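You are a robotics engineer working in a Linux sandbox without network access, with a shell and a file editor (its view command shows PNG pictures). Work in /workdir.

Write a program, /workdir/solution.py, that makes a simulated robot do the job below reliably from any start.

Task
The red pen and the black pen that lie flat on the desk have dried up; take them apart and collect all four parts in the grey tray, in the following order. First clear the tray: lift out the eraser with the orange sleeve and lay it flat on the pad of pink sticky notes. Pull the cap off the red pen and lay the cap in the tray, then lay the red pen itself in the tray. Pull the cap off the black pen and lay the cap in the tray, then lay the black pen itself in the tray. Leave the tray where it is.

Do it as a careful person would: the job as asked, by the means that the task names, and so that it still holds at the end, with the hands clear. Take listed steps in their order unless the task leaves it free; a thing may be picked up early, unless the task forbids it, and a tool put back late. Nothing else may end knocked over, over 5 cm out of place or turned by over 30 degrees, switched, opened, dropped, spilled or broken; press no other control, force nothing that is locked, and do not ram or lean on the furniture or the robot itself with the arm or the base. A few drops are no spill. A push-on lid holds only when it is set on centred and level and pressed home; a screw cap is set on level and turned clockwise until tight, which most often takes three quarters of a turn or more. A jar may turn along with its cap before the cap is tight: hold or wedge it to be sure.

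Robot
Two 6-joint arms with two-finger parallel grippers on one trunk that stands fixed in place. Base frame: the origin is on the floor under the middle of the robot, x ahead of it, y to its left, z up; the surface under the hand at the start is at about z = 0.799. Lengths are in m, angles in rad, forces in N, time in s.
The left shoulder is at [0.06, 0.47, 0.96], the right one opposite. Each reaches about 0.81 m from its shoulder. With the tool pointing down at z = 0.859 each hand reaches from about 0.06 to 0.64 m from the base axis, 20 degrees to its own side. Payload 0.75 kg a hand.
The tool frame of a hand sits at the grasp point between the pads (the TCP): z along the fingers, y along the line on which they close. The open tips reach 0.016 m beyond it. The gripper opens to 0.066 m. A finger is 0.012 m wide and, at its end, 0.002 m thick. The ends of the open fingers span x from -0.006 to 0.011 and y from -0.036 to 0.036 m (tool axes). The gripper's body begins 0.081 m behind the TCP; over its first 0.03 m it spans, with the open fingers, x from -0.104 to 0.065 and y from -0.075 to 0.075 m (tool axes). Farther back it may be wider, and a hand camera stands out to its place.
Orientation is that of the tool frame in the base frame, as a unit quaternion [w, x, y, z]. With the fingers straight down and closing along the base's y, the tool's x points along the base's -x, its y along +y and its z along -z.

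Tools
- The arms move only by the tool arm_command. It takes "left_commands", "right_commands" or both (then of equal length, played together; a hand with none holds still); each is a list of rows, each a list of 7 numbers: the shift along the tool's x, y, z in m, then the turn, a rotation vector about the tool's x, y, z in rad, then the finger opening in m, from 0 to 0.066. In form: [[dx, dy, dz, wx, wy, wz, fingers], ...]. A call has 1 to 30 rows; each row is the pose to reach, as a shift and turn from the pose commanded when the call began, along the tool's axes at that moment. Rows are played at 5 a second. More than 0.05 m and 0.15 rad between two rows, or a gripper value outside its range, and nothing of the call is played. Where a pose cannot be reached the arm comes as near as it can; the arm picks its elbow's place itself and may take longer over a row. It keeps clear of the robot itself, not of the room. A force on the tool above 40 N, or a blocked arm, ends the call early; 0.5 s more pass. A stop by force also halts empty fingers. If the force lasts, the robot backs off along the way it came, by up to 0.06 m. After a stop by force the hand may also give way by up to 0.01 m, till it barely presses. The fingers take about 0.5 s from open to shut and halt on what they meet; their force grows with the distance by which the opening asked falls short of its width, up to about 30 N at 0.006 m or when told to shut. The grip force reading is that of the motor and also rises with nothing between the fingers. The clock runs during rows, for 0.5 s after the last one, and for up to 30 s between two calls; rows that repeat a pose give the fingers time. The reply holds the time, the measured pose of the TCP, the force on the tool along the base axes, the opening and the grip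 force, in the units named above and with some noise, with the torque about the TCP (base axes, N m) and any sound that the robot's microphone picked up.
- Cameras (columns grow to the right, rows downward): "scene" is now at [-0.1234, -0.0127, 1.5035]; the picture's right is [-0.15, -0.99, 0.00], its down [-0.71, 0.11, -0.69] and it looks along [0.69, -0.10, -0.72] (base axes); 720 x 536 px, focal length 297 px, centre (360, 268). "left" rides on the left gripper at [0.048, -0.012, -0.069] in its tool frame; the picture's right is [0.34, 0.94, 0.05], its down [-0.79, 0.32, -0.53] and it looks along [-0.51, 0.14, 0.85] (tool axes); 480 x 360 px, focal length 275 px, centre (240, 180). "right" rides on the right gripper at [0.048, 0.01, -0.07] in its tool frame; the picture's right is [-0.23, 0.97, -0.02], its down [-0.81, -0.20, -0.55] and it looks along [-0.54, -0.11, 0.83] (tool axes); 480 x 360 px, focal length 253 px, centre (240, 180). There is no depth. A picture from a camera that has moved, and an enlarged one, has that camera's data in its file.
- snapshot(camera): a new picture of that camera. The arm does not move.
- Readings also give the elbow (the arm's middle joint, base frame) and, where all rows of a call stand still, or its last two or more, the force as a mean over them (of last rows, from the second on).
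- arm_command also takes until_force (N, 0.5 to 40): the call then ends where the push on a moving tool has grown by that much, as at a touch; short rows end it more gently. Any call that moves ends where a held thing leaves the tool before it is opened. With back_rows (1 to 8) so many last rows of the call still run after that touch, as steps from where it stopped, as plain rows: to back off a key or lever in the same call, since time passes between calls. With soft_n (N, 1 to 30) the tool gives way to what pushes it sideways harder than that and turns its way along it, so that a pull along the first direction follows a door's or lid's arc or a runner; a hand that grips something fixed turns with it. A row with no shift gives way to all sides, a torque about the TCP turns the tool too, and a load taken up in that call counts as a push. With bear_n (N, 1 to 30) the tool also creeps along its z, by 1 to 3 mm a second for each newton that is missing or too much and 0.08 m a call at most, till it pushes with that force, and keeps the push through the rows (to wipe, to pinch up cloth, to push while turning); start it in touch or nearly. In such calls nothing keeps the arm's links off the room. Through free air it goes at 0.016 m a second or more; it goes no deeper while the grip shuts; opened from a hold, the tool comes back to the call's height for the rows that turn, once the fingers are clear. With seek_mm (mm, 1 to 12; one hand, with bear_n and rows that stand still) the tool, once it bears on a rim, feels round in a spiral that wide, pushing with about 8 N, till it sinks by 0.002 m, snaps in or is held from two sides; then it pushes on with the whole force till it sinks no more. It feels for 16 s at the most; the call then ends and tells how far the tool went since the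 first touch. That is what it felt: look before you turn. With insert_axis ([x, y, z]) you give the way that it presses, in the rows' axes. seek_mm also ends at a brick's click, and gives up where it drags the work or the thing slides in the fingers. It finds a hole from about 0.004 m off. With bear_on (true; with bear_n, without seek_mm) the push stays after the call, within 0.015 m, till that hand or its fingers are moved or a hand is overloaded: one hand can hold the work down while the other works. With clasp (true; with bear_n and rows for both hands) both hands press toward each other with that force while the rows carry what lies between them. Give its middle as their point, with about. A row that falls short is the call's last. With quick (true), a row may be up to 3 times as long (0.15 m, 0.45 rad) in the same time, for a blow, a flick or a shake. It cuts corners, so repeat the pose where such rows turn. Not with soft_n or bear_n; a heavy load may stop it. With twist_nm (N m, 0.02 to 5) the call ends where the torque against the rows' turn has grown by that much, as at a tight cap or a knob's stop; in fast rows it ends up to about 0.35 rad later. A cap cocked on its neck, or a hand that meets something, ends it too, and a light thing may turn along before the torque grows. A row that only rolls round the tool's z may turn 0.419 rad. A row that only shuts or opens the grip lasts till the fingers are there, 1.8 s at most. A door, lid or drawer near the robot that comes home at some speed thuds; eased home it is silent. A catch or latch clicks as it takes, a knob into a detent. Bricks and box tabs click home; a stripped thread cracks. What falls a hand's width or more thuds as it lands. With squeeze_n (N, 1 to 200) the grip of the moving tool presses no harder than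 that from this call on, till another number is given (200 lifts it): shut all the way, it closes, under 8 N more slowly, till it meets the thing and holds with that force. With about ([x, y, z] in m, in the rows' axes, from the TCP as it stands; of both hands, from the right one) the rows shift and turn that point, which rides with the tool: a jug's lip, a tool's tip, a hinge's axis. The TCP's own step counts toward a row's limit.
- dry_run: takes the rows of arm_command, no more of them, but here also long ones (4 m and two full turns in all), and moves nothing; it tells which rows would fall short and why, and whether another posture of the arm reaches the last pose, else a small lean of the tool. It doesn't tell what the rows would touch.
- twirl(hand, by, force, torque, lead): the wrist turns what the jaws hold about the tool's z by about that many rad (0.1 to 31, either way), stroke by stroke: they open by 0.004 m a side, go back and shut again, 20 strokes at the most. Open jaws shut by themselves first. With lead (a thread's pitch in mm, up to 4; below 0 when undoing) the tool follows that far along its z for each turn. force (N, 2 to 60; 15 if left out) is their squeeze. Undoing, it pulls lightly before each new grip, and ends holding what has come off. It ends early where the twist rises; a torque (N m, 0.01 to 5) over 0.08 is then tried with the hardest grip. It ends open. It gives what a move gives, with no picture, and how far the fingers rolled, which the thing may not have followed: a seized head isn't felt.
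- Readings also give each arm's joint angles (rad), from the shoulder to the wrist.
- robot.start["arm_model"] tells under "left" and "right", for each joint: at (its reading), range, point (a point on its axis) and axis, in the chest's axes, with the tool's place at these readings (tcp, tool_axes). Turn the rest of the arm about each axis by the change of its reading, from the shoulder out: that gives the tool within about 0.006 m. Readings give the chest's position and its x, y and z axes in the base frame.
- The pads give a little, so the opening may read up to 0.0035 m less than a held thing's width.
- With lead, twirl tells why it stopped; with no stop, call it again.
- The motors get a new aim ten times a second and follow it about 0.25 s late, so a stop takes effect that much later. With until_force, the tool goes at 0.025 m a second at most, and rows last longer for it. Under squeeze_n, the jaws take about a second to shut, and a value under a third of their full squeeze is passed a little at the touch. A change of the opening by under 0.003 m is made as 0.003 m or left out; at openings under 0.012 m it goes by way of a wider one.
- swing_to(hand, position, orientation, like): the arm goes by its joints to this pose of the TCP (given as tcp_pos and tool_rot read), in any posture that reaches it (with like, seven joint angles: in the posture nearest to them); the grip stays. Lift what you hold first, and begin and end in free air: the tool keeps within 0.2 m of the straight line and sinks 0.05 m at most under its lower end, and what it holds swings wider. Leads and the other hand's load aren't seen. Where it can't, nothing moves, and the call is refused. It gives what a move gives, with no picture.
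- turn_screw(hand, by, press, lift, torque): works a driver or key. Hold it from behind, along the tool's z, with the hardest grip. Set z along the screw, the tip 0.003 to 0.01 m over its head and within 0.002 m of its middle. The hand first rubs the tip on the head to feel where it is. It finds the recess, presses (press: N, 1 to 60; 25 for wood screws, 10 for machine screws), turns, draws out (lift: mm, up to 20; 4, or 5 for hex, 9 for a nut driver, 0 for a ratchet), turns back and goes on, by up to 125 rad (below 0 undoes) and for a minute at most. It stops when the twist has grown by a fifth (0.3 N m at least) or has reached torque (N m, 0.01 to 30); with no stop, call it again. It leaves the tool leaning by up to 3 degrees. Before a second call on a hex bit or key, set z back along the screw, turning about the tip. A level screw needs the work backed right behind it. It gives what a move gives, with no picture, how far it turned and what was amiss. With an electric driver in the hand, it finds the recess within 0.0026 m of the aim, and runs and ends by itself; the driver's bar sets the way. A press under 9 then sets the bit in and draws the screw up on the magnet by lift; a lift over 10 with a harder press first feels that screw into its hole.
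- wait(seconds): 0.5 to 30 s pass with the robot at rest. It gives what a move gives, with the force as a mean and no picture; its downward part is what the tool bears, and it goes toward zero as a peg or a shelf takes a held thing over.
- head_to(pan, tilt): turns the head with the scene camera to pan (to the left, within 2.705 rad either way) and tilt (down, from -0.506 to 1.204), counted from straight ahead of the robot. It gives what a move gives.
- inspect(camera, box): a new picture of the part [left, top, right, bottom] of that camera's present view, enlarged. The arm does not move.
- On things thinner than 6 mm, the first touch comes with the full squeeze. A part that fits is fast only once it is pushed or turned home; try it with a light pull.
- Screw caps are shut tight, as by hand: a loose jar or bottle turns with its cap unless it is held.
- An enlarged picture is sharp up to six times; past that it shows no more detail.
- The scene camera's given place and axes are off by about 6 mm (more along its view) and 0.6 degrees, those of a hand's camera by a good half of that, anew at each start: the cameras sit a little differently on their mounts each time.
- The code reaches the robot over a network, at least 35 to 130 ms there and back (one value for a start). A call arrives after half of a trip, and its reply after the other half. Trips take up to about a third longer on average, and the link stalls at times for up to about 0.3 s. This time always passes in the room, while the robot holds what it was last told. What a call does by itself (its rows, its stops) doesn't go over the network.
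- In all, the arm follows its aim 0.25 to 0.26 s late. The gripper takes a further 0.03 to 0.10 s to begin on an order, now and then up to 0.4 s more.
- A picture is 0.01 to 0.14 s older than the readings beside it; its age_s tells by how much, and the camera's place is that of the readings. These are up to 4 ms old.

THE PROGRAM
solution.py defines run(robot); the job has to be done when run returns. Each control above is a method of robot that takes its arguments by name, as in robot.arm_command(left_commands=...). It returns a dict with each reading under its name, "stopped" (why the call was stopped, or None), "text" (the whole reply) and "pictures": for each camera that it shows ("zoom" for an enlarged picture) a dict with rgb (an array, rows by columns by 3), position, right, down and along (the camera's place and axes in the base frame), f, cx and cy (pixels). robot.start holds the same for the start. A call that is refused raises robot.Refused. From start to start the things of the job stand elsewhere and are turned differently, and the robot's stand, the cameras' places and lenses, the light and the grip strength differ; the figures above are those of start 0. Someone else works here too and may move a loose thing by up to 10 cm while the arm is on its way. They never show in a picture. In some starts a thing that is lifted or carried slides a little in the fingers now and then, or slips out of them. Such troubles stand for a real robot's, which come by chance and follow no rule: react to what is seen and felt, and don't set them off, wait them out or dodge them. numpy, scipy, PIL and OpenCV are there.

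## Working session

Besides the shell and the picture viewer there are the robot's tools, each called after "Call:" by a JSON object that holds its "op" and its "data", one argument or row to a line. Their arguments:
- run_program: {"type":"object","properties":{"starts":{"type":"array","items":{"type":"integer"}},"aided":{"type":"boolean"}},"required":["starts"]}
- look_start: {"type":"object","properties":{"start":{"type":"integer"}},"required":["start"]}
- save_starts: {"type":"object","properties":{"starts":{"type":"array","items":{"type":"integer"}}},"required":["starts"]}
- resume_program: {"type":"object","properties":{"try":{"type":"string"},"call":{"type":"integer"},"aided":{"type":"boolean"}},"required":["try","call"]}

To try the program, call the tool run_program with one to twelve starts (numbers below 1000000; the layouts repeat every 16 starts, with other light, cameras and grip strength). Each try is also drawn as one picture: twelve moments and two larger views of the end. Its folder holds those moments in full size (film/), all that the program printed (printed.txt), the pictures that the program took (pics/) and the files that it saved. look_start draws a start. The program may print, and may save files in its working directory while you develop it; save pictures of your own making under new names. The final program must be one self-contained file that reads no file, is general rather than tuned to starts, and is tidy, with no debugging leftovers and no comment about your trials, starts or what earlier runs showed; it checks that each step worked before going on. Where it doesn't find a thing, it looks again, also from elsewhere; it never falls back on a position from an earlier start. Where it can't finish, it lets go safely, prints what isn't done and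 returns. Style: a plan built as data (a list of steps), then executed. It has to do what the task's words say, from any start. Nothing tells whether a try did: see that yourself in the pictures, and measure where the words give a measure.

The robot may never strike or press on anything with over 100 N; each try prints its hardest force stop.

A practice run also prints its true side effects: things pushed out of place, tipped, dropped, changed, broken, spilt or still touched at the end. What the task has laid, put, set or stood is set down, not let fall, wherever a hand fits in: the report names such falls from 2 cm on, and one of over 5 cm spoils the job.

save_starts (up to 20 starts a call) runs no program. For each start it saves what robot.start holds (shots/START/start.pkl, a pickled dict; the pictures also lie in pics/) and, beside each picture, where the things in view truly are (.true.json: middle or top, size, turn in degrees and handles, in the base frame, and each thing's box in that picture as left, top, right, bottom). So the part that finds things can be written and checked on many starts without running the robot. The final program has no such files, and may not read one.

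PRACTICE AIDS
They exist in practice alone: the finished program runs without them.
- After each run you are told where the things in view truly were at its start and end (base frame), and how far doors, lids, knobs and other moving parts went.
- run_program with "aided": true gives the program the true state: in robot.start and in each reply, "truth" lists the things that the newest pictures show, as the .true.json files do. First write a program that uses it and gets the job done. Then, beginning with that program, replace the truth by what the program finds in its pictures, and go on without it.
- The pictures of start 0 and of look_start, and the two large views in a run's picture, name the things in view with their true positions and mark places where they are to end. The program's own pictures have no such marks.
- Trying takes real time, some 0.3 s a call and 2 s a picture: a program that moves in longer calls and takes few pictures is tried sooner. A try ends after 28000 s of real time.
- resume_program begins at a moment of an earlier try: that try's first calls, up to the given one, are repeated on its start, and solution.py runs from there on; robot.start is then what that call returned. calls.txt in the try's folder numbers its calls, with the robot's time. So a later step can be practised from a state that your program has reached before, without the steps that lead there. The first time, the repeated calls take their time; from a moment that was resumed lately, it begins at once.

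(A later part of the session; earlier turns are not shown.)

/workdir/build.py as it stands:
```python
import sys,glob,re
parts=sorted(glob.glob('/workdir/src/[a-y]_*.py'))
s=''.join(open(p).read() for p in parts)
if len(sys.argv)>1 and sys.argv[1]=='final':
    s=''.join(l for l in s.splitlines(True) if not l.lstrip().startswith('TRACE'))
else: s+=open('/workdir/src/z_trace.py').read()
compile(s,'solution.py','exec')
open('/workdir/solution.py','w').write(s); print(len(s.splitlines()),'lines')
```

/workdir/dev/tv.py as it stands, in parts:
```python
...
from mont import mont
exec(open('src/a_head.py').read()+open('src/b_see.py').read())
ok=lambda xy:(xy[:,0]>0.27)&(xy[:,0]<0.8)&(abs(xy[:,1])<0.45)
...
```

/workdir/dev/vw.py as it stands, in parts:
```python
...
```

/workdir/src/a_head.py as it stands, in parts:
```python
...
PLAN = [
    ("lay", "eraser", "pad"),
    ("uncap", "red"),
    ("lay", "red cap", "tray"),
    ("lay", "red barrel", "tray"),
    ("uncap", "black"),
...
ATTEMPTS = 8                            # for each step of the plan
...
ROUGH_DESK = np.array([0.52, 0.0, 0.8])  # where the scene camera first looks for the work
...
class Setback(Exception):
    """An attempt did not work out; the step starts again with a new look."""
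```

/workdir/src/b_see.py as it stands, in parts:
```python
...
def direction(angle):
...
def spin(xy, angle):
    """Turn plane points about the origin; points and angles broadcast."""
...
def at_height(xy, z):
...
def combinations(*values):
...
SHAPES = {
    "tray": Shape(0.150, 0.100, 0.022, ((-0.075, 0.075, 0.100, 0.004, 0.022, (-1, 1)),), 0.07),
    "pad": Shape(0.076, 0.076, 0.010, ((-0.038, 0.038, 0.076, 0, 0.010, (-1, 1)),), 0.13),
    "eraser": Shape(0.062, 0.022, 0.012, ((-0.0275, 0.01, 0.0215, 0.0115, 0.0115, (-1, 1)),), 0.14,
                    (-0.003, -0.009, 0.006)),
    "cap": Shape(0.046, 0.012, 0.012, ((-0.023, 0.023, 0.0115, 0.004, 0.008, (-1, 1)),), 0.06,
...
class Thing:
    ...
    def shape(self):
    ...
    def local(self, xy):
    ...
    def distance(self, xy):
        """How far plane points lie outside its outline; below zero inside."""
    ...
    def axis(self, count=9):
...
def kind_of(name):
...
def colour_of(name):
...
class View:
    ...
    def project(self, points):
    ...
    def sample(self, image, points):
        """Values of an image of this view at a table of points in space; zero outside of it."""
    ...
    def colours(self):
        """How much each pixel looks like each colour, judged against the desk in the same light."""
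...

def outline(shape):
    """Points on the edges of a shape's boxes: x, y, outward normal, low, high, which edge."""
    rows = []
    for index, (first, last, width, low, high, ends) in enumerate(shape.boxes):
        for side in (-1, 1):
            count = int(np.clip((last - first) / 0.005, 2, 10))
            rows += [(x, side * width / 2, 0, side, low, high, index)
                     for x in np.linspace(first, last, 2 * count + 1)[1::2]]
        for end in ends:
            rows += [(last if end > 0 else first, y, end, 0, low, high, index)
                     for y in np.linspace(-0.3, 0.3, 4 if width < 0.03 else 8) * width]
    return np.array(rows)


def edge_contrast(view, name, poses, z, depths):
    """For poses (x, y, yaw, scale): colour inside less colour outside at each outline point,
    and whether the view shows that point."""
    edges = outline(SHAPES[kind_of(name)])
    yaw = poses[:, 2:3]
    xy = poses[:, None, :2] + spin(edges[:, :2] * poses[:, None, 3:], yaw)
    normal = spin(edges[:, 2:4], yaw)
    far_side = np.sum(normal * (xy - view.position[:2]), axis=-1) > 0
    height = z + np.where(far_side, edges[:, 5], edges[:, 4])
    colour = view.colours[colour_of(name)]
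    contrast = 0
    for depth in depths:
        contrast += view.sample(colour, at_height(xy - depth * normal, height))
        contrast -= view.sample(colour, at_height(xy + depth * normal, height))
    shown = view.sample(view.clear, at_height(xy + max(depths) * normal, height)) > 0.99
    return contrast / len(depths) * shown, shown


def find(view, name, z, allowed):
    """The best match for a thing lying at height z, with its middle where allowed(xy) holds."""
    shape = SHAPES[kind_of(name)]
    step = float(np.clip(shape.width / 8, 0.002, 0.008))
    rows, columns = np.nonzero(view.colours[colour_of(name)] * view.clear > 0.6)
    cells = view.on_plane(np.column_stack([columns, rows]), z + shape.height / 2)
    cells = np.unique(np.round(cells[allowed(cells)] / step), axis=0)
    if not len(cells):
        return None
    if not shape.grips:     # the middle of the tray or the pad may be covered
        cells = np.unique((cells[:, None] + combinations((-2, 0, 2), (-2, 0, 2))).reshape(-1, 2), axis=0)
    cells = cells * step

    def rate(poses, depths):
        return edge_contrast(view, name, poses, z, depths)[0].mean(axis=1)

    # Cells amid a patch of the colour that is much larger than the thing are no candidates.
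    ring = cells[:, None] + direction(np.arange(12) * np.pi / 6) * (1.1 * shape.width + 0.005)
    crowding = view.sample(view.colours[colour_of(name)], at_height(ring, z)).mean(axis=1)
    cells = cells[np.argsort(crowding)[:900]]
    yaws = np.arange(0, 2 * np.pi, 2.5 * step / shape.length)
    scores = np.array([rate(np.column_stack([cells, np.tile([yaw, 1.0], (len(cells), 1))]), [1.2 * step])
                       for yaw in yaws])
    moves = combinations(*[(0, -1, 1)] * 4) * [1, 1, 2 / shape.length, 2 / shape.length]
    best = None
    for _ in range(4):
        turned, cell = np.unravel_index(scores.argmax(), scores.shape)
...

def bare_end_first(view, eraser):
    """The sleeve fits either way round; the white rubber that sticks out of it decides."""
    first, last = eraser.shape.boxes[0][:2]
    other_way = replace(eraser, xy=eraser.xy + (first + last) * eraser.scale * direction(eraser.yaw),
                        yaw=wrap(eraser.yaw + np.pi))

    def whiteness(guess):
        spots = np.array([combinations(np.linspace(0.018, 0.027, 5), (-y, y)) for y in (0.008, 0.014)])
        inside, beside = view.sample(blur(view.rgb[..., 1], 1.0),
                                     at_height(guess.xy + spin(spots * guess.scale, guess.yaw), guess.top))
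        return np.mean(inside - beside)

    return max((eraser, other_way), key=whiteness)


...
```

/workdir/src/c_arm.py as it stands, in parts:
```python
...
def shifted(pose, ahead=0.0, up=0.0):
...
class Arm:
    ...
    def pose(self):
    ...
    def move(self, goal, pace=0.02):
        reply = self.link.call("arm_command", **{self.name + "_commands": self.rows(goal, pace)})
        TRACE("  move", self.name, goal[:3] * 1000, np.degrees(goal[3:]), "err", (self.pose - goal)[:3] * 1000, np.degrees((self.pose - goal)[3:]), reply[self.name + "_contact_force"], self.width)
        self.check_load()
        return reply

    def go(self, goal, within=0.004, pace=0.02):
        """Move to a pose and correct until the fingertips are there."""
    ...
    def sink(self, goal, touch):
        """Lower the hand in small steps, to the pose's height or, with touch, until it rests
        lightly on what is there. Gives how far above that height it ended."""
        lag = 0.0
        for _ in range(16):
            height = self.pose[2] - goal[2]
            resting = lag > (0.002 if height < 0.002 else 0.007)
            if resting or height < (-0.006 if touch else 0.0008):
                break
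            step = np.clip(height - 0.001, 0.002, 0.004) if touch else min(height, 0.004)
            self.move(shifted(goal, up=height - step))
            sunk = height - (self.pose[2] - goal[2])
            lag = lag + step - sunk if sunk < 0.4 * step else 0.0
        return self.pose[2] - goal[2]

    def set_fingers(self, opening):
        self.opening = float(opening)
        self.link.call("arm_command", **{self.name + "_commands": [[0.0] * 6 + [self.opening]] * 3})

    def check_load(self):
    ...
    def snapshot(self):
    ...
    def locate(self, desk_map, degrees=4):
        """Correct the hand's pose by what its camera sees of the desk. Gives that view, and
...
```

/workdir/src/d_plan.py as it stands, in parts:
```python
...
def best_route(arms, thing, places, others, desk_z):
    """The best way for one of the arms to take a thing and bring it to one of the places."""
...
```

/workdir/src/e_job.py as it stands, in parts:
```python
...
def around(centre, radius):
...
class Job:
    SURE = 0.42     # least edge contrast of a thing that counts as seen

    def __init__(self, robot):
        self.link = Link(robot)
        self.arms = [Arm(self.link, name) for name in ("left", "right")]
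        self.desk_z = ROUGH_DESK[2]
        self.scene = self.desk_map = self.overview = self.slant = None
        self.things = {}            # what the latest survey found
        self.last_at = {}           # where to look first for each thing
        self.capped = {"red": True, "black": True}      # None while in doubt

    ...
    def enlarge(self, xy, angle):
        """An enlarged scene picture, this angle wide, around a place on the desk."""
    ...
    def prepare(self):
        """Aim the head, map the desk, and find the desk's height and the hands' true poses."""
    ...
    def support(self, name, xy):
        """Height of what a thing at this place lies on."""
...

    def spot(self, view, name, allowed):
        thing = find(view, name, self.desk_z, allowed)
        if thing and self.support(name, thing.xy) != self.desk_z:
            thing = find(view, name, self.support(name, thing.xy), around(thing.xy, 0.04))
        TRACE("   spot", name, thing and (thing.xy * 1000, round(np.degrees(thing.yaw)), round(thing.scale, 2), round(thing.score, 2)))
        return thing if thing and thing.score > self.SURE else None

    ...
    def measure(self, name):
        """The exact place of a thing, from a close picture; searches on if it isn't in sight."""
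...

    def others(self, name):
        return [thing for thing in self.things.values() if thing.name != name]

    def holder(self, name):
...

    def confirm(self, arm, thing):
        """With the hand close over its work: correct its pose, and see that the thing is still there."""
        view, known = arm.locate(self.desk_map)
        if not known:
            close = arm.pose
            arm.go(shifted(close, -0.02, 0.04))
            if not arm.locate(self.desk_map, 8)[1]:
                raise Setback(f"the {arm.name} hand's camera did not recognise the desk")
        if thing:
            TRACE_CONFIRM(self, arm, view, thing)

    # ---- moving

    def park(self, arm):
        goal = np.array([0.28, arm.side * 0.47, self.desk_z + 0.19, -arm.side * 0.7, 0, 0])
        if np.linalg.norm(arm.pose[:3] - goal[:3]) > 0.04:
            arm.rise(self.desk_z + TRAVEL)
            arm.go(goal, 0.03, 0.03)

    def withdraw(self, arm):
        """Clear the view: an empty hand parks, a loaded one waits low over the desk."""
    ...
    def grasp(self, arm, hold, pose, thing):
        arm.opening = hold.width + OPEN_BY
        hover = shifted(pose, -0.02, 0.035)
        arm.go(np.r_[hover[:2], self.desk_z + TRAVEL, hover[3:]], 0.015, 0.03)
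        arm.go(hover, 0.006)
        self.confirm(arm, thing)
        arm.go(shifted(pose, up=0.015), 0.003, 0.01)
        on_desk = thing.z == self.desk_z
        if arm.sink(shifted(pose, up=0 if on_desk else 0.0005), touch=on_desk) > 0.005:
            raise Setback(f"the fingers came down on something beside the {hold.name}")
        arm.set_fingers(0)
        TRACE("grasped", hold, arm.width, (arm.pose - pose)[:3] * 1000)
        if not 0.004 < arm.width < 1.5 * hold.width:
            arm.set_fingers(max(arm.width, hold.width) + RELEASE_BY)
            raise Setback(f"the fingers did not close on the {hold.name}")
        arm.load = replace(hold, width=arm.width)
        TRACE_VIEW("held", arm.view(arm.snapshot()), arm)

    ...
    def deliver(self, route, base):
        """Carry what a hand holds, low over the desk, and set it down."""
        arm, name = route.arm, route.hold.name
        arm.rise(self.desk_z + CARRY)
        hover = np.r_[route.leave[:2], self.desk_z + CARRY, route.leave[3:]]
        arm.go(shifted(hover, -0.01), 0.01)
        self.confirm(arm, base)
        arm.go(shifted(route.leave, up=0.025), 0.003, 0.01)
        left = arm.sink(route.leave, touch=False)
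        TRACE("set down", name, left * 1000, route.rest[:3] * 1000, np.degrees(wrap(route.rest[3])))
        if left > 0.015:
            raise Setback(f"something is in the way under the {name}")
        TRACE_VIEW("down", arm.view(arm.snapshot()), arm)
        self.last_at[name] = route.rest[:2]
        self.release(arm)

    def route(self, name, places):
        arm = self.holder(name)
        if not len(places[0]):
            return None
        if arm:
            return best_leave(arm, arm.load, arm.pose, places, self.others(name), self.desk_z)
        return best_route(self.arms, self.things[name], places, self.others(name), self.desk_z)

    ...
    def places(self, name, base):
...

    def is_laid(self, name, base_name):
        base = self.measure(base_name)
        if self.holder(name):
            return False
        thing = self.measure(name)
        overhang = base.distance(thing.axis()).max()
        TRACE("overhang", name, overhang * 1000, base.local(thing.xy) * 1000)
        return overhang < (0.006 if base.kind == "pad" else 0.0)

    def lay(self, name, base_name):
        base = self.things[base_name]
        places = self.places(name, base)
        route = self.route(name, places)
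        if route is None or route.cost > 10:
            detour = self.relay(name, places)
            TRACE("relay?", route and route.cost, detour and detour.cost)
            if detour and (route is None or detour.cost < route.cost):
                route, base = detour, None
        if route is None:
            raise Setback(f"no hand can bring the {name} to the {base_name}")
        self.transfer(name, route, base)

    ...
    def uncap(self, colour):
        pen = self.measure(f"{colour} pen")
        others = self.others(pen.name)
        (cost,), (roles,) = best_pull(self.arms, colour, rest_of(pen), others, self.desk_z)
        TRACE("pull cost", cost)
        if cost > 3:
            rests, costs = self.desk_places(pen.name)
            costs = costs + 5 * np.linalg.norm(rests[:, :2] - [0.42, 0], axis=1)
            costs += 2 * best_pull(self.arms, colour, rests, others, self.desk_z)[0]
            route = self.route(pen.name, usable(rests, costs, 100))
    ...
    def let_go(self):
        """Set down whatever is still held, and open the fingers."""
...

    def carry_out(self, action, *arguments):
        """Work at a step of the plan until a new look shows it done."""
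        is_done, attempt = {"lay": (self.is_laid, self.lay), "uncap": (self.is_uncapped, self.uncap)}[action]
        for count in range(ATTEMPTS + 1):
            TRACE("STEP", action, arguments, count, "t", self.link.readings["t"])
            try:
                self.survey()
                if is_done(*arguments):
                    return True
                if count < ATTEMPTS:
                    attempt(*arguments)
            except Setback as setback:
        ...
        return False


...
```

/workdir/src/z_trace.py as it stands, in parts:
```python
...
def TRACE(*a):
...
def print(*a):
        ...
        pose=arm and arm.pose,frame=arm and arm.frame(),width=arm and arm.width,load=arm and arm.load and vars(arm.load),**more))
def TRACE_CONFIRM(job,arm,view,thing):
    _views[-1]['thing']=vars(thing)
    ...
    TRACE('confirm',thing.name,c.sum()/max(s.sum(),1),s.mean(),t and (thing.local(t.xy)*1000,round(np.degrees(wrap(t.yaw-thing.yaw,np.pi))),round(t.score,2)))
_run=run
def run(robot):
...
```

View /workdir/pics/v.png

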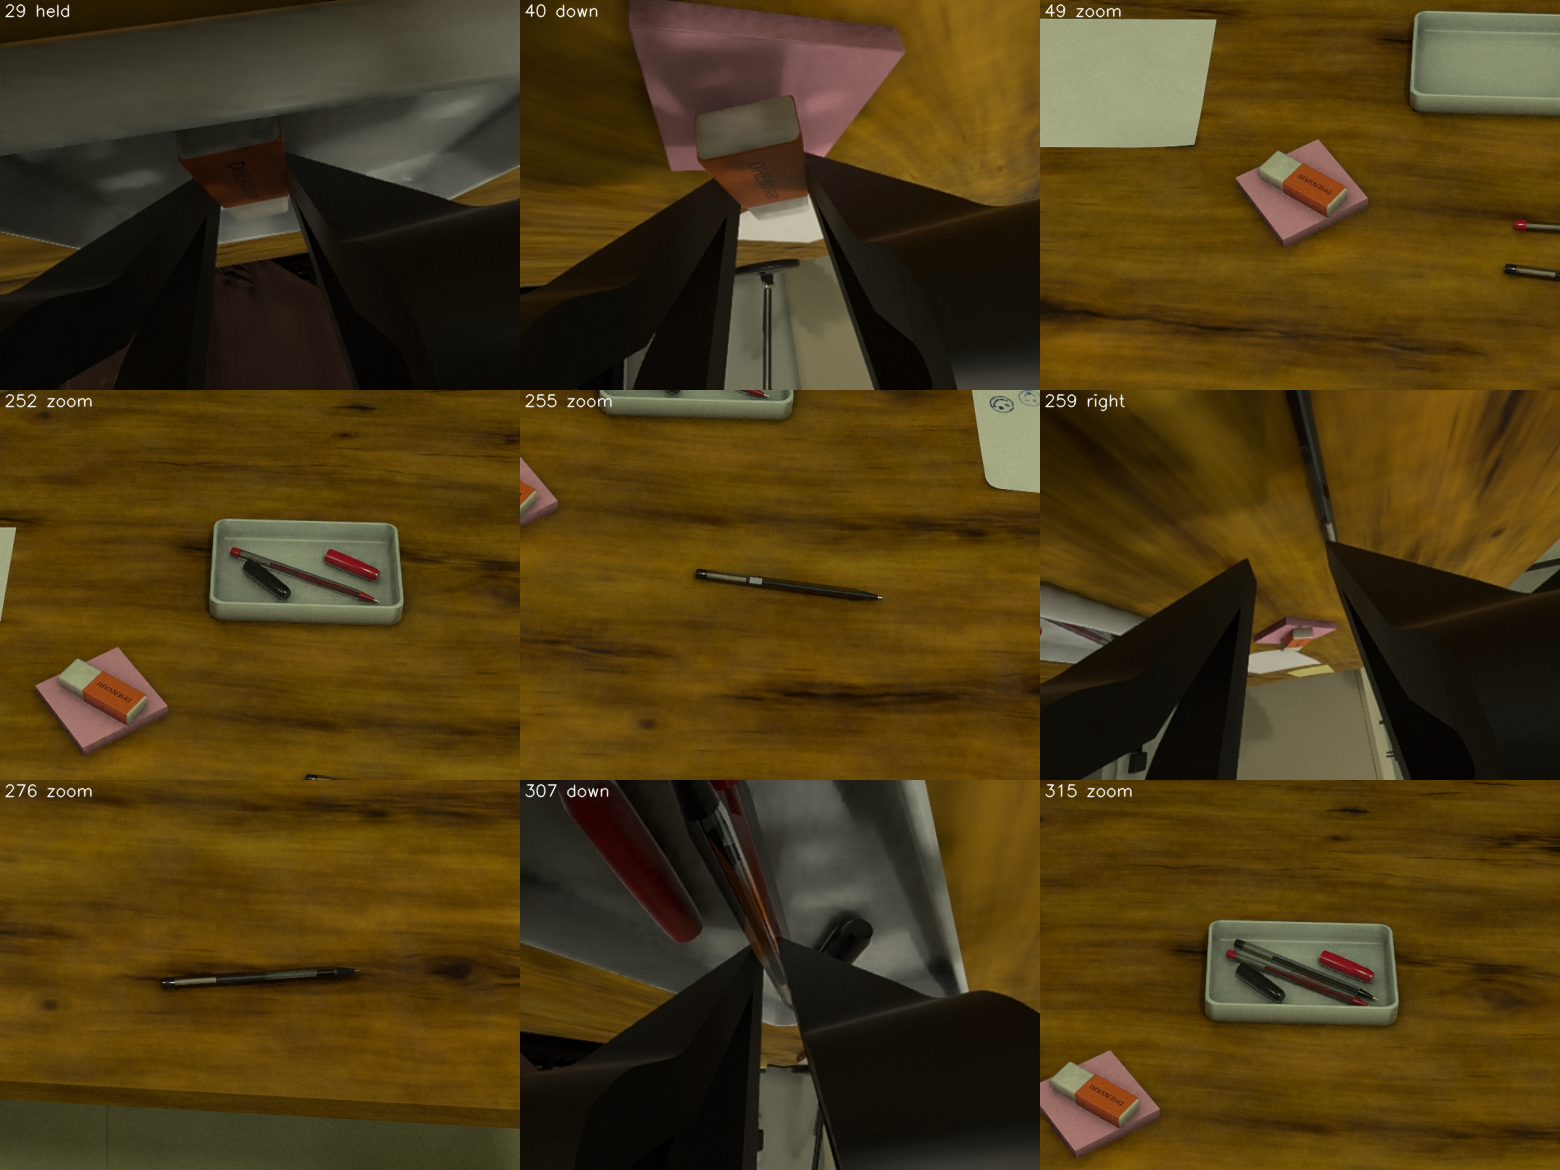

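```bash
cd /workdir && grep "spot tray" runs/007_start0/trace.txt | cut -c1-100 | head -8; sed -n '/^\[14\]/,/^\[34\]/p' runs/007_start0/trace.txt | cut -c1-200; python3 dev/vw.py 007_start0 3 520 16 21 29
```

```text
[14]    spot tray (array([609.9, -82.7]), -92, 0.98, 0.92)
[47]    spot tray (array([608.9, -75. ]), 88, 0.98, 0.91)
[50]    spot tray (array([608.9, -75.2]), 88, 0.98, 0.91)
[84]    spot tray (array([609.1, -75.2]), -92, 0.98, 0.91)
[126]    spot tray (array([609., -75.]), 88, 0.98, 0.91)
[128]    spot tray (array([609. , -75.2]), 88, 0.98, 0.9)
[129]    spot tray (array([608.3, -75.1]), 88, 0.97, 0.99)
[146]    spot tray (array([608.9, -75. ]), 88, 0.98, 0.92)
[14]    spot tray (array([609.9, -82.7]), -92, 0.98, 0.92)
[14]    spot pad (array([483.7,  75.9]), -147, 0.91, 0.99)
[14]    spot eraser (array([607. , -82.5]), -4, 0.98, 0.96)
[14]    spot red pen (array([ 446.8, -142. ]), -96, 0.97, 0.85)
[14]    spot black pen (array([ 403.7, -132.4]), -98, 0.95, 0.53)
[15]    spot pad (array([483. ,  76.2]), -146, 0.9, 1.0)
[16]    spot eraser (array([607.8, -82.5]), -2, 1.02, 1.0)
[16] overhang eraser 185.792 [-16.2 201.2]
[16] relay? 13.64 14.861
[16] ROUTE eraser right 13.6 Hold(name='eraser', along=-0.003, skew=0.13962634015954636, lean=0.6457718232379019, width=0.022355839075957198) [ 5.7  0.  37. ] [56.6  0.  37. ]
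[17]   move right [584.9 -84.4 879. ] [ 5.7  0.  37. ] err [-11.3  -1.7 -24.2] [ 0.3 -1.2 -1.4] [-17.8, -17.7, 0.5] 0.04
[18]   move right [584.9 -84.4 879. ] [ 5.7  0.  37. ] err [2.5 3.9 5.9] [-0.1  0.5  0.9] [-14.9, -12.0, -4.1] 0.04
[19]   move right [584.9 -84.4 843. ] [ 5.7  0.  37. ] err [-3.3 -2.5 -4.7] [-0.1 -0.4 -0.7] [2.5, 4.5, 5.9] 0.04
[20]   move right [584.9 -84.4 843. ] [ 5.7  0.  37. ] err [-0.4 -1.5 -1.2] [ 0.1 -0.3  0. ] [-15.3, -12.9, 0.9] 0.04
[21] align 0.51 [-0.4  0.5 -1. ] [-11.8   0.5   5.8]
[21] confirm eraser 0.708 1.0 (array([-1.2,  3.8]), -1, 1.0)
[22]   move right [604.8 -82.4 823. ] [ 5.7  0.  37. ] err [1.4 1.8 0.7] [-0.1  0.2  0.1] [-24.3, -19.6, 2.7] 0.04
[23]   move right [604.8 -82.4 819.8] [ 5.7  0.  37. ] err [-0.6 -0.4 -3.4] [ 0.1 -0.  -0.3] [20.3, 18.8, -4.2] 0.04
[24]   move right [604.8 -82.4 812.4] [ 5.7  0.  37. ] err [-0.6 -1.8  0.2] [ 0.2 -0.3 -0.4] [-10.4, -8.8, 3.9] 0.04
[25]   move right [604.8 -82.4 808.6] [ 5.7  0.  37. ] err [2.8 0.4 2.1] [0.  0.4 0.7] [3.4, 3.5, 4.5] 0.04
[26]   move right [604.8 -82.4 808.5] [ 5.7  0.  37. ] err [ 0.9 -0.5  1. ] [-0.2  0.1  0.1] [-19.7, -17.6, 3.8] 0.04
[27]   move right [604.8 -82.4 808.5] [ 5.7  0.  37. ] err [ 1.1 -0.3  0.6] [-0.  -0.   0.3] [19.6, 15.7, 7.2] 0.04
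[28] grasped Hold(name='eraser', along=-0.003, skew=0.13962634015954636, lean=0.6457718232379019, width=0.022355839075957198) 0.022 [ 1.2 -0.2  1.4]
[30]   move right [605.9 -82.6 846. ] [ 5.8 -0.1 37.3] err [ -4.2   0.4 -15.8] [-0.3 -0.5 -1.3] [0.4, -1.0, -9.8] 0.022
[31]   move right [605.9 -82.6 846. ] [ 5.8 -0.1 37.3] err [-1.5  0.1  1.5] [ 0.1 -0.1 -0.4] [28.2, 23.6, -4.1] 0.022
[32]   move right [475.5  65.6 846. ] [56.6  0.  37. ] err [ 2.6 -1.4 11.8] [-0.1 -1.1  1.1] [-18.6, -20.5, 0.0] 0.022
[33]   move right [475.5  65.6 846. ] [56.6  0.  37. ] err [-0.4  0.5 -1.3] [ 0.1 -0.2  0.1] [-19.3, -22.1, 1.5] 0.022
[34] align 0.77 [ 0.8 -0.3  0.5] [ 9.9 -7.6 -2.6]
```

View /workdir/pics/v.png

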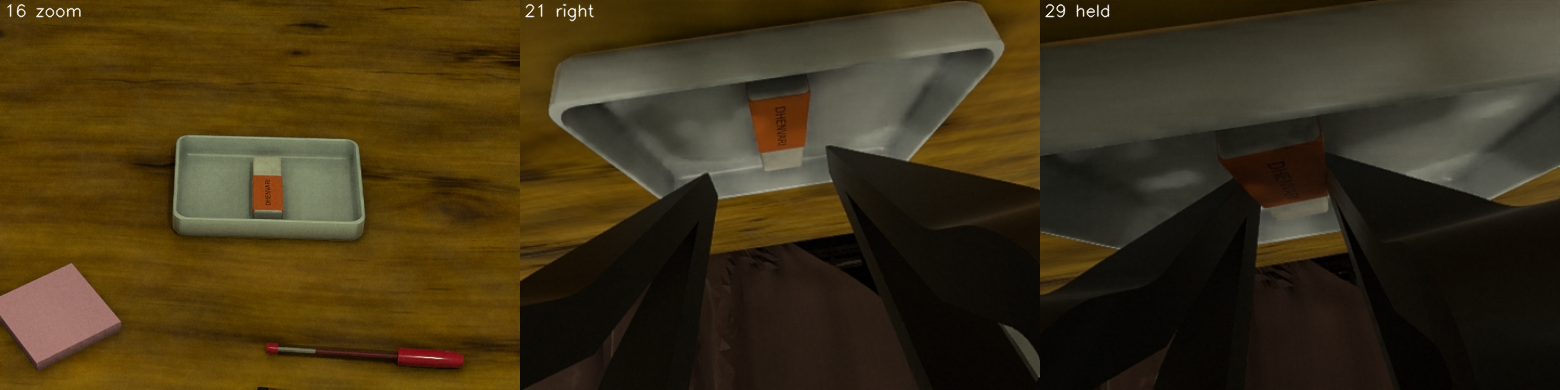

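```bash
cd /workdir && cp -r src dev/src_v1 && python3 - <<'EOF'
import re
def sub(p,a,b,c=1):
    s=open(p).read(); assert a in s,(p,a); open(p,'w').write(s.replace(a,b,c))
def between(p,a,b,new):
    s=open(p).read(); i=s.index(a); j=s.index(b,i) if b else len(s); open(p,'w').write(s[:i]+new+s[j:])
B='src/b_see.py'; C='src/c_arm.py'; D='src/d_plan.py'; E='src/e_job.py'
# colour map with known things painted out
sub(B,'''

def outline(shape):''','''
    def colour_map(self, name, known):
        """The map of a thing's colour, with the pens and their parts among the known things left out."""
        colour = self.colours[colour_of(name)].copy()
        for thing in known:
            if {thing.kind, kind_of(name)} <= {"pen", "cap", "barrel"}:
                corners = thing.xy + spin(combinations((-1, 1), (-1, 1)) * thing.half, thing.yaw)
                pixels = self.project(at_height(corners, (thing.z + thing.top) / 2))
                cv2.fillConvexPoly(colour, cv2.convexHull(pixels.clip(-5000, 5000).round().astype(np.int32)), 0)
        return colour


def outline(shape):''')
sub(B,'def edge_contrast(view, name, poses, z, depths):','def edge_contrast(view, colour, shape, poses, z, depths):')
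sub(B,'edges = outline(SHAPES[kind_of(name)])','edges = outline(shape)')
sub(B,'''    colour = view.colours[colour_of(name)]
    contrast = 0''','''    contrast = 0''')
sub(B,'def find(view, name, z, allowed):','def find(view, name, z, allowed, known):')
sub(B,'''    shape = SHAPES[kind_of(name)]
    step =''','''    shape, colour = SHAPES[kind_of(name)], view.colour_map(name, known)
    step =''')
sub(B,'np.nonzero(view.colours[colour_of(name)] * view.clear','np.nonzero(colour * view.clear')
sub(B,'edge_contrast(view, name, poses, z, depths)[0]','edge_contrast(view, colour, shape, poses, z, depths)[0]')
sub(B,'view.sample(view.colours[colour_of(name)], at_height(ring','view.sample(colour, at_height(ring')
sub(B,'''def bare_end_first(''','''def has_gone(view, thing, known):
    """Whether a view shows the place of a thing, and the thing is not there."""
    play = np.clip(thing.shape.width / 4, 0.003, 0.005)
    poses = combinations(*[(-play, 0, play)] * 2, [0], [0]) + [*thing.xy, thing.yaw, thing.scale]
    contrast, shown = edge_contrast(view, view.colour_map(thing.name, known), thing.shape, poses, thing.z, [0.7 * play])
    TRACE("still there?", thing.name, contrast.sum(axis=1).max() / max(shown[4].sum(), 1), shown.mean())
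    return shown.mean() > 0.2 and contrast.mean(axis=1).max() < 0.27 * shown.mean()


def bare_end_first(''')
# arm
sub(C,'''        self.check_load()
        return reply
''','''        if "commanded pose is now the measured" in (reply["stopped"] or ""):
            self.slack = np.array([0, -self.SAG, 0])
        self.check_load()
        return reply
''')
between(C,'        lag = 0.0\n        for _ in range(16)','    def set_fingers','''        lag = 0.0
        for _ in range(20):
            height = self.pose[2] - goal[2]
            resting = lag > (0.002 if height < 0.002 else 0.009)
            if resting or height < (-0.006 if touch else 0.0008):
                break
            step = np.clip(height - 0.001, 0.002, 0.004) if touch else min(height, 0.004)
            astray = height > 0.005 and np.linalg.norm(self.pose[:2] - goal[:2]) > 0.003
            self.move(shifted(goal, up=height - step) if astray and not lag else shifted(self.pose, up=-step))
            sunk = height - (self.pose[2] - goal[2])
            lag = lag + step - sunk if sunk < 0.4 * step else 0.0
        return self.pose[2] - goal[2]

''')
# job
sub(E,'''    SURE = 0.42     # least edge contrast of a thing that counts as seen
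''','''    SEEN = 0.42     # least edge contrast of a thing that counts as seen
    SURE = 0.55     # and of one that needs no look elsewhere
''')
sub(E,'''        self.things = {}            # what''','''        self.close_views = []
        self.laid = set()
        self.things = {}            # what''')
between(E,'    def spot(self','    def others(self','''    def close_view(self, xy):
        for centre, view in self.close_views:
            if np.linalg.norm(centre - xy) < 0.055:
                return view
        self.close_views.append((xy, self.enlarge(xy, 0.38)))
        return self.close_views[-1][1]

    def spot(self, view, name, allowed, z):
        """The best match in a view, fitted at the height of what it turns out to lie on."""
        thing = find(view, name, z, allowed, self.others(name))
        if thing and self.support(name, thing.xy) != z:
            thing = find(view, name, self.support(name, thing.xy), around(thing.xy, 0.04), self.others(name))
        TRACE("   spot", name, thing and (thing.xy * 1000, round(np.degrees(thing.yaw)), round(thing.scale, 2), round(thing.score, 2)))
        return thing

    def spot_near(self, name, xy):
        return self.spot(self.close_view(xy), name, around(xy, 0.05), self.support(name, xy))

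    def look_for(self, name, view):
        """Look closely where a thing last was and, unless it clearly is there, where a wider view suggests."""
        found = [name in self.last_at and self.spot_near(name, self.last_at[name])]
        if not (found[0] and found[0].score > self.SURE):
            rough = self.spot(view, name, in_work_area, self.desk_z)
            found.append(rough and self.spot_near(name, rough.xy))
        return max(filter(None, found), key=lambda thing: thing.score, default=None)

    def note(self, thing):
        if thing and thing.score > self.SEEN:
            self.things[thing.name] = thing
            self.last_at[thing.name] = thing.xy

    def survey(self):
        """Take the hands out of the way and see where everything lies."""
        for arm in self.arms:
            self.withdraw(arm)
        self.overview = self.enlarge(ROUGH_DESK[:2], 0.95)
        self.things, self.close_views = {}, []
        for name in ("tray", "pad", "eraser"):
            if not self.holder(name):
                self.note(self.look_for(name, self.overview))
        for colour in self.capped:
            if self.capped[colour] is None:
                self.capped[colour] = self.looks_capped(colour)
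            for part in ["pen"] if self.capped[colour] else ["cap", "barrel"]:
                if not self.holder(f"{colour} {part}"):
                    self.note(self.look_for(f"{colour} {part}", self.overview))

    def looks_capped(self, colour):
        pen, cap, barrel = (self.look_for(f"{colour} {part}", self.overview) for part in ("pen", "cap", "barrel"))
        if not (pen and cap and barrel and pen.score > self.SEEN):
            return False
        return bool(max(pen.distance(cap.xy), pen.distance(barrel.xy)) < 0.002)

    def search(self, name):
        """Find a thing that the survey missed: from a free hand over its last place, in closer
        scene pictures all over the desk, then from the hands over the middle of the desk."""
        def from_hands(target):
            for arm in sorted(self.arms, key=lambda arm: np.linalg.norm(target - arm.shoulder[:2])):
                if name not in self.things and not arm.load:
                    view = self.look_down(arm, target)
                    self.note(view and self.spot(view, name, around(target, 0.15), self.support(name, target)))

        if name in self.last_at:
            from_hands(self.last_at[name])
        for centre in combinations((0.38, 0.64), (0, -0.28, 0.28)):
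            if name not in self.things:
                self.note(self.look_for(name, self.enlarge(centre, 0.55)))
        from_hands(ROUGH_DESK[:2])
        return self.things.get(name)

    def look_down(self, arm, xy):
        """A view of a place from a hand's camera, or None if the desk is not recognised in it."""
        towards = xy - arm.shoulder[:2]
        heading = np.arctan2(towards[1], towards[0])
        stand = arm.shoulder[:2] + direction(heading) * np.clip(np.linalg.norm(towards) - 0.08, 0.3, 0.55)
        arm.opening = 0.066
        arm.go(np.r_[stand, self.desk_z + 0.13, heading, 0, 0], 0.02, 0.03)
        view, known = arm.locate(self.desk_map)
        self.park(arm)
        return view if known else None

    def need(self, name):
        if name not in self.things and not self.search(name):
            raise Setback(f"the {name} is nowhere to be seen")
        return self.things[name]

''')
between(E,'    def confirm(self','    # ---- moving','''    def take_bearings(self, arm):
        """Correct the pose of a hand that is close over its work; from higher up if need be."""
        view, known = arm.locate(self.desk_map)
        if not known:
            arm.go(shifted(arm.pose, -0.02, 0.04))
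            view, known = arm.locate(self.desk_map, 8)
        if not known:
            raise Setback(f"the {arm.name} hand's camera did not recognise the desk")
        return view

    def confirm(self, view, thing):
        """See that a thing is still in its place. Where the scene camera has overruled such a
        doubt, it is not raised again."""
        doubted = self.doubted and self.doubted.name == thing.name and np.linalg.norm(self.doubted.xy - thing.xy) < 0.005
        if not doubted and has_gone(view, thing, self.others(thing.name)):
            self.doubted = thing
            raise Setback(f"the {thing.name} is no longer where it was")

''')
sub(E,'self.overview = self.slant = None','self.overview = self.slant = self.doubted = None')
sub(E,'''        self.confirm(arm, thing)
        arm.go(shifted(pose, up=0.015), 0.003, 0.01)
        on_desk = thing.z == self.desk_z
        if arm.sink(shifted(pose, up=0 if on_desk else 0.0005), touch=on_desk) > 0.005:''','''        self.confirm(self.take_bearings(arm), thing)
        arm.go(shifted(pose, up=0.017), 0.003, 0.01)
        self.confirm(arm.view(arm.snapshot()), thing)
        on_desk = thing.z == self.desk_z     # anything else would be dragged along by the fingertips
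        if arm.sink(shifted(pose, up=0 if on_desk else thing.shape.height / 5), touch=on_desk) > 0.005:''')
sub(E,'''        self.confirm(arm, base)
''','''        view = self.take_bearings(arm)
        if base:
            self.confirm(view, base)
''')
between(E,'    def is_laid(self','        places = self.places(name, base)','''    def is_laid(self, name, base_name):
        """A thing that was let go of in the tray and shows nowhere is hidden by the others there."""
        if self.holder(name):
            return False
        base = self.need(base_name)
        thing = self.things.get(name) if name in self.laid else self.search(name)
        if thing:
            TRACE("overhang", name, base.distance(thing.axis()).max() * 1000, base.local(thing.xy) * 1000)
            done = base.distance(thing.axis()).max() < (0.006 if base.kind == "pad" else 0.0)
        else:
            TRACE("HIDDEN", name)
            done = base.kind == "tray" and name in self.last_at and base.distance(self.last_at[name]) < 0
        (self.laid.add if done else self.laid.discard)(name)
        return done

    def lay(self, name, base_name):
        base = self.things[base_name]
''')
sub(E,'pen = self.measure(f"{colour} pen")','pen = self.need(f"{colour} pen")')
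sub(E,'return best_route(self.arms, self.things[name], places','return best_route(self.arms, self.need(name), places')
between(E,'    def carry_out(self',None,'''    def carry_out(self, plan):
        """Look, have a go at the first step that is not done, and look again, until all are done
        or one has had its attempts. Gives the steps that are left."""
        checks = {"lay": self.is_laid, "uncap": self.is_uncapped}
        actions = {"lay": self.lay, "uncap": self.uncap}
        attempts = dict.fromkeys(plan, 0)
        pending = list(plan)
        while attempts[pending[0]] <= ATTEMPTS:
            try:
                self.survey()
                pending = list(plan)
                while pending and checks[pending[0][0]](*pending[0][1:]):
                    pending.pop(0)
                if not pending or attempts[pending[0]] == ATTEMPTS:
                    break
                TRACE("STEP", pending[0], attempts[pending[0]], "t", self.link.readings["t"])
                actions[pending[0][0]](*pending[0][1:])
            except (Setback, self.link.robot.Refused) as trouble:
                print(f"Trying to {describe(*pending[0])}: {trouble}")
            attempts[pending[0]] += 1
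        return pending


def describe(action, name, base=None):
    if action == "uncap":
        return f"pull the cap off the {name} pen"
    return f"lay the {name} {'in' if base == 'tray' else 'on'} the {base}"


def run(robot):
    job = Job(robot)
    pending = PLAN
    try:
        job.prepare()
        pending = job.carry_out(PLAN)
        job.let_go()
        for arm in job.arms:
            job.park(arm)
    except (Setback, robot.Refused) as trouble:
        print(trouble)
    for step in pending:
        print("Not done:", describe(*step))
    if not pending:
        print("Done: the eraser lies on the pad and the four parts lie in the tray.")
''')
s=open('src/z_trace.py').read(); i=s.index('def TRACE_CONFIRM'); j=s.index('_run=run'); open('src/z_trace.py','w').write(s[:i]+s[j:])
EOF
python3 build.py final && python3 build.py
```

```text
1221 lines
1261 lines
```

Call:
{"op": "run_program", "data": {
  "starts": [1,2,5,8]
}}

```text
start 1: the program ran to its end; ended at 622 s after 548 calls; force stops 0; side effects: none; picture: runs/008_start1/film.png
truly, at the start (base frame, m): eraser middle [0.595, -0.019, 0.813], turned 19.0 degrees; pink sticky notes middle [0.422, 0.062, 0.809], turned -59.0 degrees; red pen middle [0.452, -0.08, 0.809], turned -8.0 degrees; grey stamp tray middle [0.595, -0.019, 0.815], turned 19.0 degrees; grey stamp tray top [0.595, -0.019, 0.808], turned 19.0 degrees; black pen middle [0.381, -0.084, 0.809], turned 12.0 degrees; black pen cap middle [0.392, -0.135, 0.81], turned 12.0 degrees; red pen cap middle [0.446, -0.131, 0.81], turned -8.0 degrees; stamped sheet middle [0.618, -0.332, 0.804], its own corners [[0.518, -0.228, 0.806], [0.518, -0.441, 0.804], [0.722, -0.439, 0.807], [0.717, -0.224, 0.804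]], 100% lying open
truly, at the end (base frame, m): eraser middle [0.422, 0.065, 0.819], turned 77.0 degrees; pink sticky notes middle [0.422, 0.062, 0.809], turned -59.0 degrees; red pen middle [0.583, -0.016, 0.812], turned -2.0 degrees; grey stamp tray middle [0.586, -0.014, 0.815], turned 19.0 degrees; grey stamp tray top [0.586, -0.014, 0.808], turned 19.0 degrees; black pen middle [0.574, -0.019, 0.812], turned -2.0 degrees; violet ink pad lid middle [0.553, -0.527, 0.816], turned to -0.0 degrees (shut 0.0, open 178.0); yellow slip middle [0.539, 0.568, 0.804], its own corners [[0.489, 0.644, 0.807], [0.485, 0.496, 0.804], [0.59, 0.493, 0.807], [0.594, 0.641, 0.804]], 100% lying open; violet ink pad middle [0.553, -0.528, 0.809], turned -133.0 degrees; blank white sheet middle [0.574, 0.34, 0.804], its own corners [[0.49, 0.437, 0.807], [0.51, 0.228, 0.808], [0.657, 0.242, 0.804], [0.638, 0.451, 0.804]], 100% lying open; stamped sheet middle [0.621, -0.333, 0.804], its own corners [[0.525, -0.225, 0.806], [0.517, -0.438, 0.804], [0.722, -0.443, 0.807], [0.724, -0.228, 0.804]], 100% lying open
truly, parts that move: violet ink pad lid turns from 0 (shut) to 178 (open) degrees: -0 at the start, -0 to -0 on the way, -0 at the end; red ink pad lid turns from 0 (shut) to 178 (open) degrees: -0 at the start, -0 to -0 on the way, -0 at the end
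Trying to pull the cap off the red pen: the red cap slipped out of the right hand
Trying to pull the cap off the red pen: the red cap slipped out of the right hand
Trying to pull the cap off the red pen: the red barrel slipped out of the left hand
Trying to pull the cap off the black pen: the black pen is no longer where it was
Done: the eraser lies on the pad and the four parts lie in the tray.

start 2: the program ran to its end; ended at 400 s after 350 calls; force stops 0; side effects: none; picture: runs/008_start2/film.png
truly, at the start (base frame, m): eraser middle [0.608, -0.045, 0.818], turned -19.0 degrees; pink sticky notes middle [0.434, 0.116, 0.813], turned -80.0 degrees; red pen middle [0.484, -0.108, 0.814], turned -12.0 degrees; grey stamp tray middle [0.608, -0.045, 0.819], turned -19.0 degrees; grey stamp tray top [0.608, -0.045, 0.812], turned -19.0 degrees; black pen middle [0.413, -0.099, 0.814], turned -9.0 degrees; black pen cap middle [0.405, -0.15, 0.815], turned -9.0 degrees; red pen cap middle [0.473, -0.159, 0.815], turned -12.0 degrees; stamped sheet middle [0.611, -0.363, 0.809], its own corners [[0.518, -0.254, 0.811], [0.505, -0.466, 0.809], [0.709, -0.475, 0.812], [0.717, -0.261, 0.809]], 100% lying open; blank white sheet middle [0.606, 0.31, 0.809], its own corners [[0.529, 0.413, 0.811], [0.536, 0.203, 0.812], [0.683, 0.208, 0.809], [0.676, 0.418, 0.809]], 100% lying open
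truly, at the end (base frame, m): eraser middle [0.436, 0.121, 0.824], turned 58.0 degrees; pink sticky notes middle [0.434, 0.116, 0.813], turned -80.0 degrees; red pen middle [0.599, -0.04, 0.816], turned -35.0 degrees; grey stamp tray middle [0.606, -0.04, 0.819], turned -19.0 degrees; grey stamp tray top [0.606, -0.04, 0.812], turned -19.0 degrees; black pen middle [0.615, -0.044, 0.816], turned -34.0 degrees; yellow slip middle [0.585, 0.541, 0.809], its own corners [[0.539, 0.619, 0.811], [0.526, 0.471, 0.809], [0.631, 0.463, 0.812], [0.644, 0.61, 0.809]], 100% lying open; violet ink pad lid middle [0.57, -0.62, 0.82], turned to -0.0 degrees (shut 0.0, open 178.0); violet ink pad middle [0.571, -0.621, 0.813], turned -63.0 degrees; stamped sheet middle [0.611, -0.363, 0.809], its own corners [[0.518, -0.254, 0.811], [0.505, -0.466, 0.809], [0.709, -0.475, 0.812], [0.717, -0.261, 0.809]], 100% lying open; blank white sheet middle [0.606, 0.31, 0.809], its own corners [[0.529, 0.413, 0.811], [0.536, 0.203, 0.812], [0.683, 0.208, 0.809], [0.676, 0.418, 0.809]], 100% lying open
truly, parts that move: violet ink pad lid turns from 0 (shut) to 178 (open) degrees: -0 at the start, -0 to -0 on the way, -0 at the end; red ink pad lid turns from 0 (shut) to 178 (open) degrees: -0 at the start, -0 to -0 on the way, -0 at the end
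Trying to pull the cap off the red pen: the red pen is no longer where it was
Trying to pull the cap off the black pen: the black pen is no longer where it was
Done: the eraser lies on the pad and the four parts lie in the tray.

start 5: the program ran to its end; ended at 461 s after 428 calls; force stops 0; side effects: none; picture: runs/008_start5/film.png
truly, at the start (base frame, m): eraser middle [0.616, -0.082, 0.808], turned 8.0 degrees; pink sticky notes middle [0.381, 0.205, 0.803], turned -92.0 degrees; red pen middle [0.479, -0.135, 0.804], turned 4.0 degrees; grey stamp tray middle [0.616, -0.082, 0.809], turned 8.0 degrees; grey stamp tray top [0.616, -0.082, 0.802], turned 8.0 degrees; black pen middle [0.409, -0.142, 0.804], turned 8.0 degrees; black pen cap middle [0.417, -0.194, 0.805], turned 8.0 degrees; red pen cap middle [0.483, -0.187, 0.805], turned 4.0 degrees
truly, at the end (base frame, m): eraser middle [0.383, 0.205, 0.814], turned 43.0 degrees; pink sticky notes middle [0.381, 0.205, 0.803], turned -92.0 degrees; red pen middle [0.631, -0.068, 0.806], turned 168.0 degrees; grey stamp tray middle [0.612, -0.068, 0.809], turned 8.0 degrees; grey stamp tray top [0.612, -0.068, 0.802], turned 8.0 degrees; black pen middle [0.611, -0.072, 0.806], turned -13.0 degrees; yellow slip middle [0.596, 0.51, 0.799], its own corners [[0.551, 0.589, 0.801], [0.536, 0.442, 0.799], [0.64, 0.431, 0.802], [0.656, 0.578, 0.799]], 100% lying open; violet ink pad lid middle [0.569, -0.64, 0.81], turned to -0.0 degrees (shut 0.0, open 178.0); violet ink pad middle [0.57, -0.641, 0.803], turned -55.0 degrees; stamped sheet middle [0.608, -0.394, 0.799], its own corners [[0.516, -0.283, 0.801], [0.5, -0.495, 0.799], [0.704, -0.508, 0.802], [0.715, -0.293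, 0.799]], 100% lying open; cream stamp middle [0.621, -0.561, 0.817], turned 119.0 degrees; cream stamp cap middle [0.621, -0.561, 0.804], turned 119.0 degrees; blank white sheet middle [0.613, 0.279, 0.799], its own corners [[0.537, 0.383, 0.801], [0.541, 0.173, 0.802], [0.689, 0.176, 0.799], [0.685, 0.386, 0.799]], 100% lying open
truly, parts that move: violet ink pad lid turns from 0 (shut) to 178 (open) degrees: -0 at the start, -0 to -0 on the way, -0 at the end; red ink pad lid turns from 0 (shut) to 178 (open) degrees: -0 at the start, -0 to -0 on the way, -0 at the end
Trying to lay the eraser on the pad: the eraser is no longer where it was
Trying to pull the cap off the red pen: the red pen is no longer where it was
Trying to lay the red barrel in the tray: the red barrel is no longer where it was
Trying to pull the cap off the black pen: the black pen is no longer where it was
Done: the eraser lies on the pad and the four parts lie in the tray.

start 8: the program ran to its end; ended at 361 s after 368 calls; force stops 0; side effects: none; picture: runs/008_start8/film.png
truly, at the start (base frame, m): eraser middle [0.639, 0.077, 0.819], turned -8.0 degrees; pink sticky notes middle [0.401, 0.309, 0.814], turned -117.0 degrees; red pen middle [0.477, 0.008, 0.815], turned 5.0 degrees; grey stamp tray middle [0.639, 0.077, 0.82], turned -8.0 degrees; grey stamp tray top [0.639, 0.077, 0.813], turned -8.0 degrees; black pen middle [0.419, 0.04, 0.815], turned -14.0 degrees; black pen cap middle [0.407, -0.011, 0.816], turned -14.0 degrees; red pen cap middle [0.482, -0.044, 0.816], turned 5.0 degrees; blank white sheet middle [0.653, 0.421, 0.81], its own corners [[0.586, 0.53, 0.812], [0.573, 0.321, 0.813], [0.72, 0.311, 0.81], [0.733, 0.521,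 0.81]], 100% lying open; stamped sheet middle [0.593, -0.25, 0.81], its own corners [[0.51, -0.132, 0.812], [0.477, -0.342, 0.81], [0.68, -0.371, 0.813], [0.708, -0.158, 0.81]], 100% lying open; yellow slip middle [0.655, 0.652, 0.81], its own corners [[0.617, 0.734, 0.812], [0.589, 0.589, 0.81], [0.692, 0.57, 0.813], [0.72, 0.715, 0.81]], 100% lying open; red ink pad lid middle [0.797, 0.372, 0.821], turned to -0.0 degrees (shut 0.0, open 178.0); red ink pad middle [0.797, 0.371, 0.814], turned -113.0 degrees; violet ink pad lid middle [0.49, -0.444, 0.821], turned to -0.0 degrees (shut 0.0, open 178.0); violet ink pad middle [0.49, -0.445, 0.814], turned -118.0 degrees
truly, at the end (base frame, m): eraser middle [0.398, 0.308, 0.825], turned 18.0 degrees; pink sticky notes middle [0.401, 0.309, 0.814], turned -117.0 degrees; red pen middle [0.639, 0.069, 0.817], turned 17.0 degrees; grey stamp tray middle [0.633, 0.065, 0.82], turned -8.0 degrees; grey stamp tray top [0.633, 0.065, 0.813], turned -8.0 degrees; black pen middle [0.419, 0.038, 0.813], turned -12.0 degrees; violet ink pad lid middle [0.49, -0.444, 0.821], turned to -0.0 degrees (shut 0.0, open 178.0); violet ink pad middle [0.49, -0.445, 0.814], turned -118.0 degrees; cream stamp middle [0.578, -0.448, 0.828], turned 77.0 degrees; teal stamp middle [0.591, -0.519, 0.828], turned 42.0 degrees; blank white sheet middle [0.653, 0.421, 0.81], its own corners [[0.586, 0.53, 0.812], [0.573, 0.321, 0.813], [0.72, 0.311, 0.81], [0.733, 0.521, 0.81]], 100% lying open; stamped sheet middle [0.593, -0.25, 0.81], its own corners [[0.51, -0.132, 0.812], [0.477, -0.342, 0.81], [0.68, -0.371, 0.813], [0.708, -0.158, 0.81]], 100% lying open
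truly, parts that move: red ink pad lid turns from 0 (shut) to 178 (open) degrees: -0 at the start, -0 to -0 on the way, -0 at the end; violet ink pad lid turns from 0 (shut) to 178 (open) degrees: -0 at the start, -0 to -0 on the way, -0 at the end
Trying to lay the red barrel in the tray: the red barrel is no longer where it was
Trying to pull the cap off the black pen: the black pen is no longer where it was
Trying to lay the red barrel in the tray: no hand can bring the red barrel to the tray
Trying to lay the red barrel in the tray: no hand can bring the red barrel to the tray
Trying to lay the red barrel in the tray: no hand can bring the red barrel to the tray
Trying to lay the red barrel in the tray: no hand can bring the red barrel to the tray
Trying to lay the red barrel in the tray: no hand can bring the red barrel to the tray
Trying to lay the red barrel in the tray: no hand can bring the red barrel to the tray
Not done: lay the red barrel in the tray
Not done: pull the cap off the black pen
Not done: lay the black cap in the tray
Not done: lay the black barrel in the tray
```

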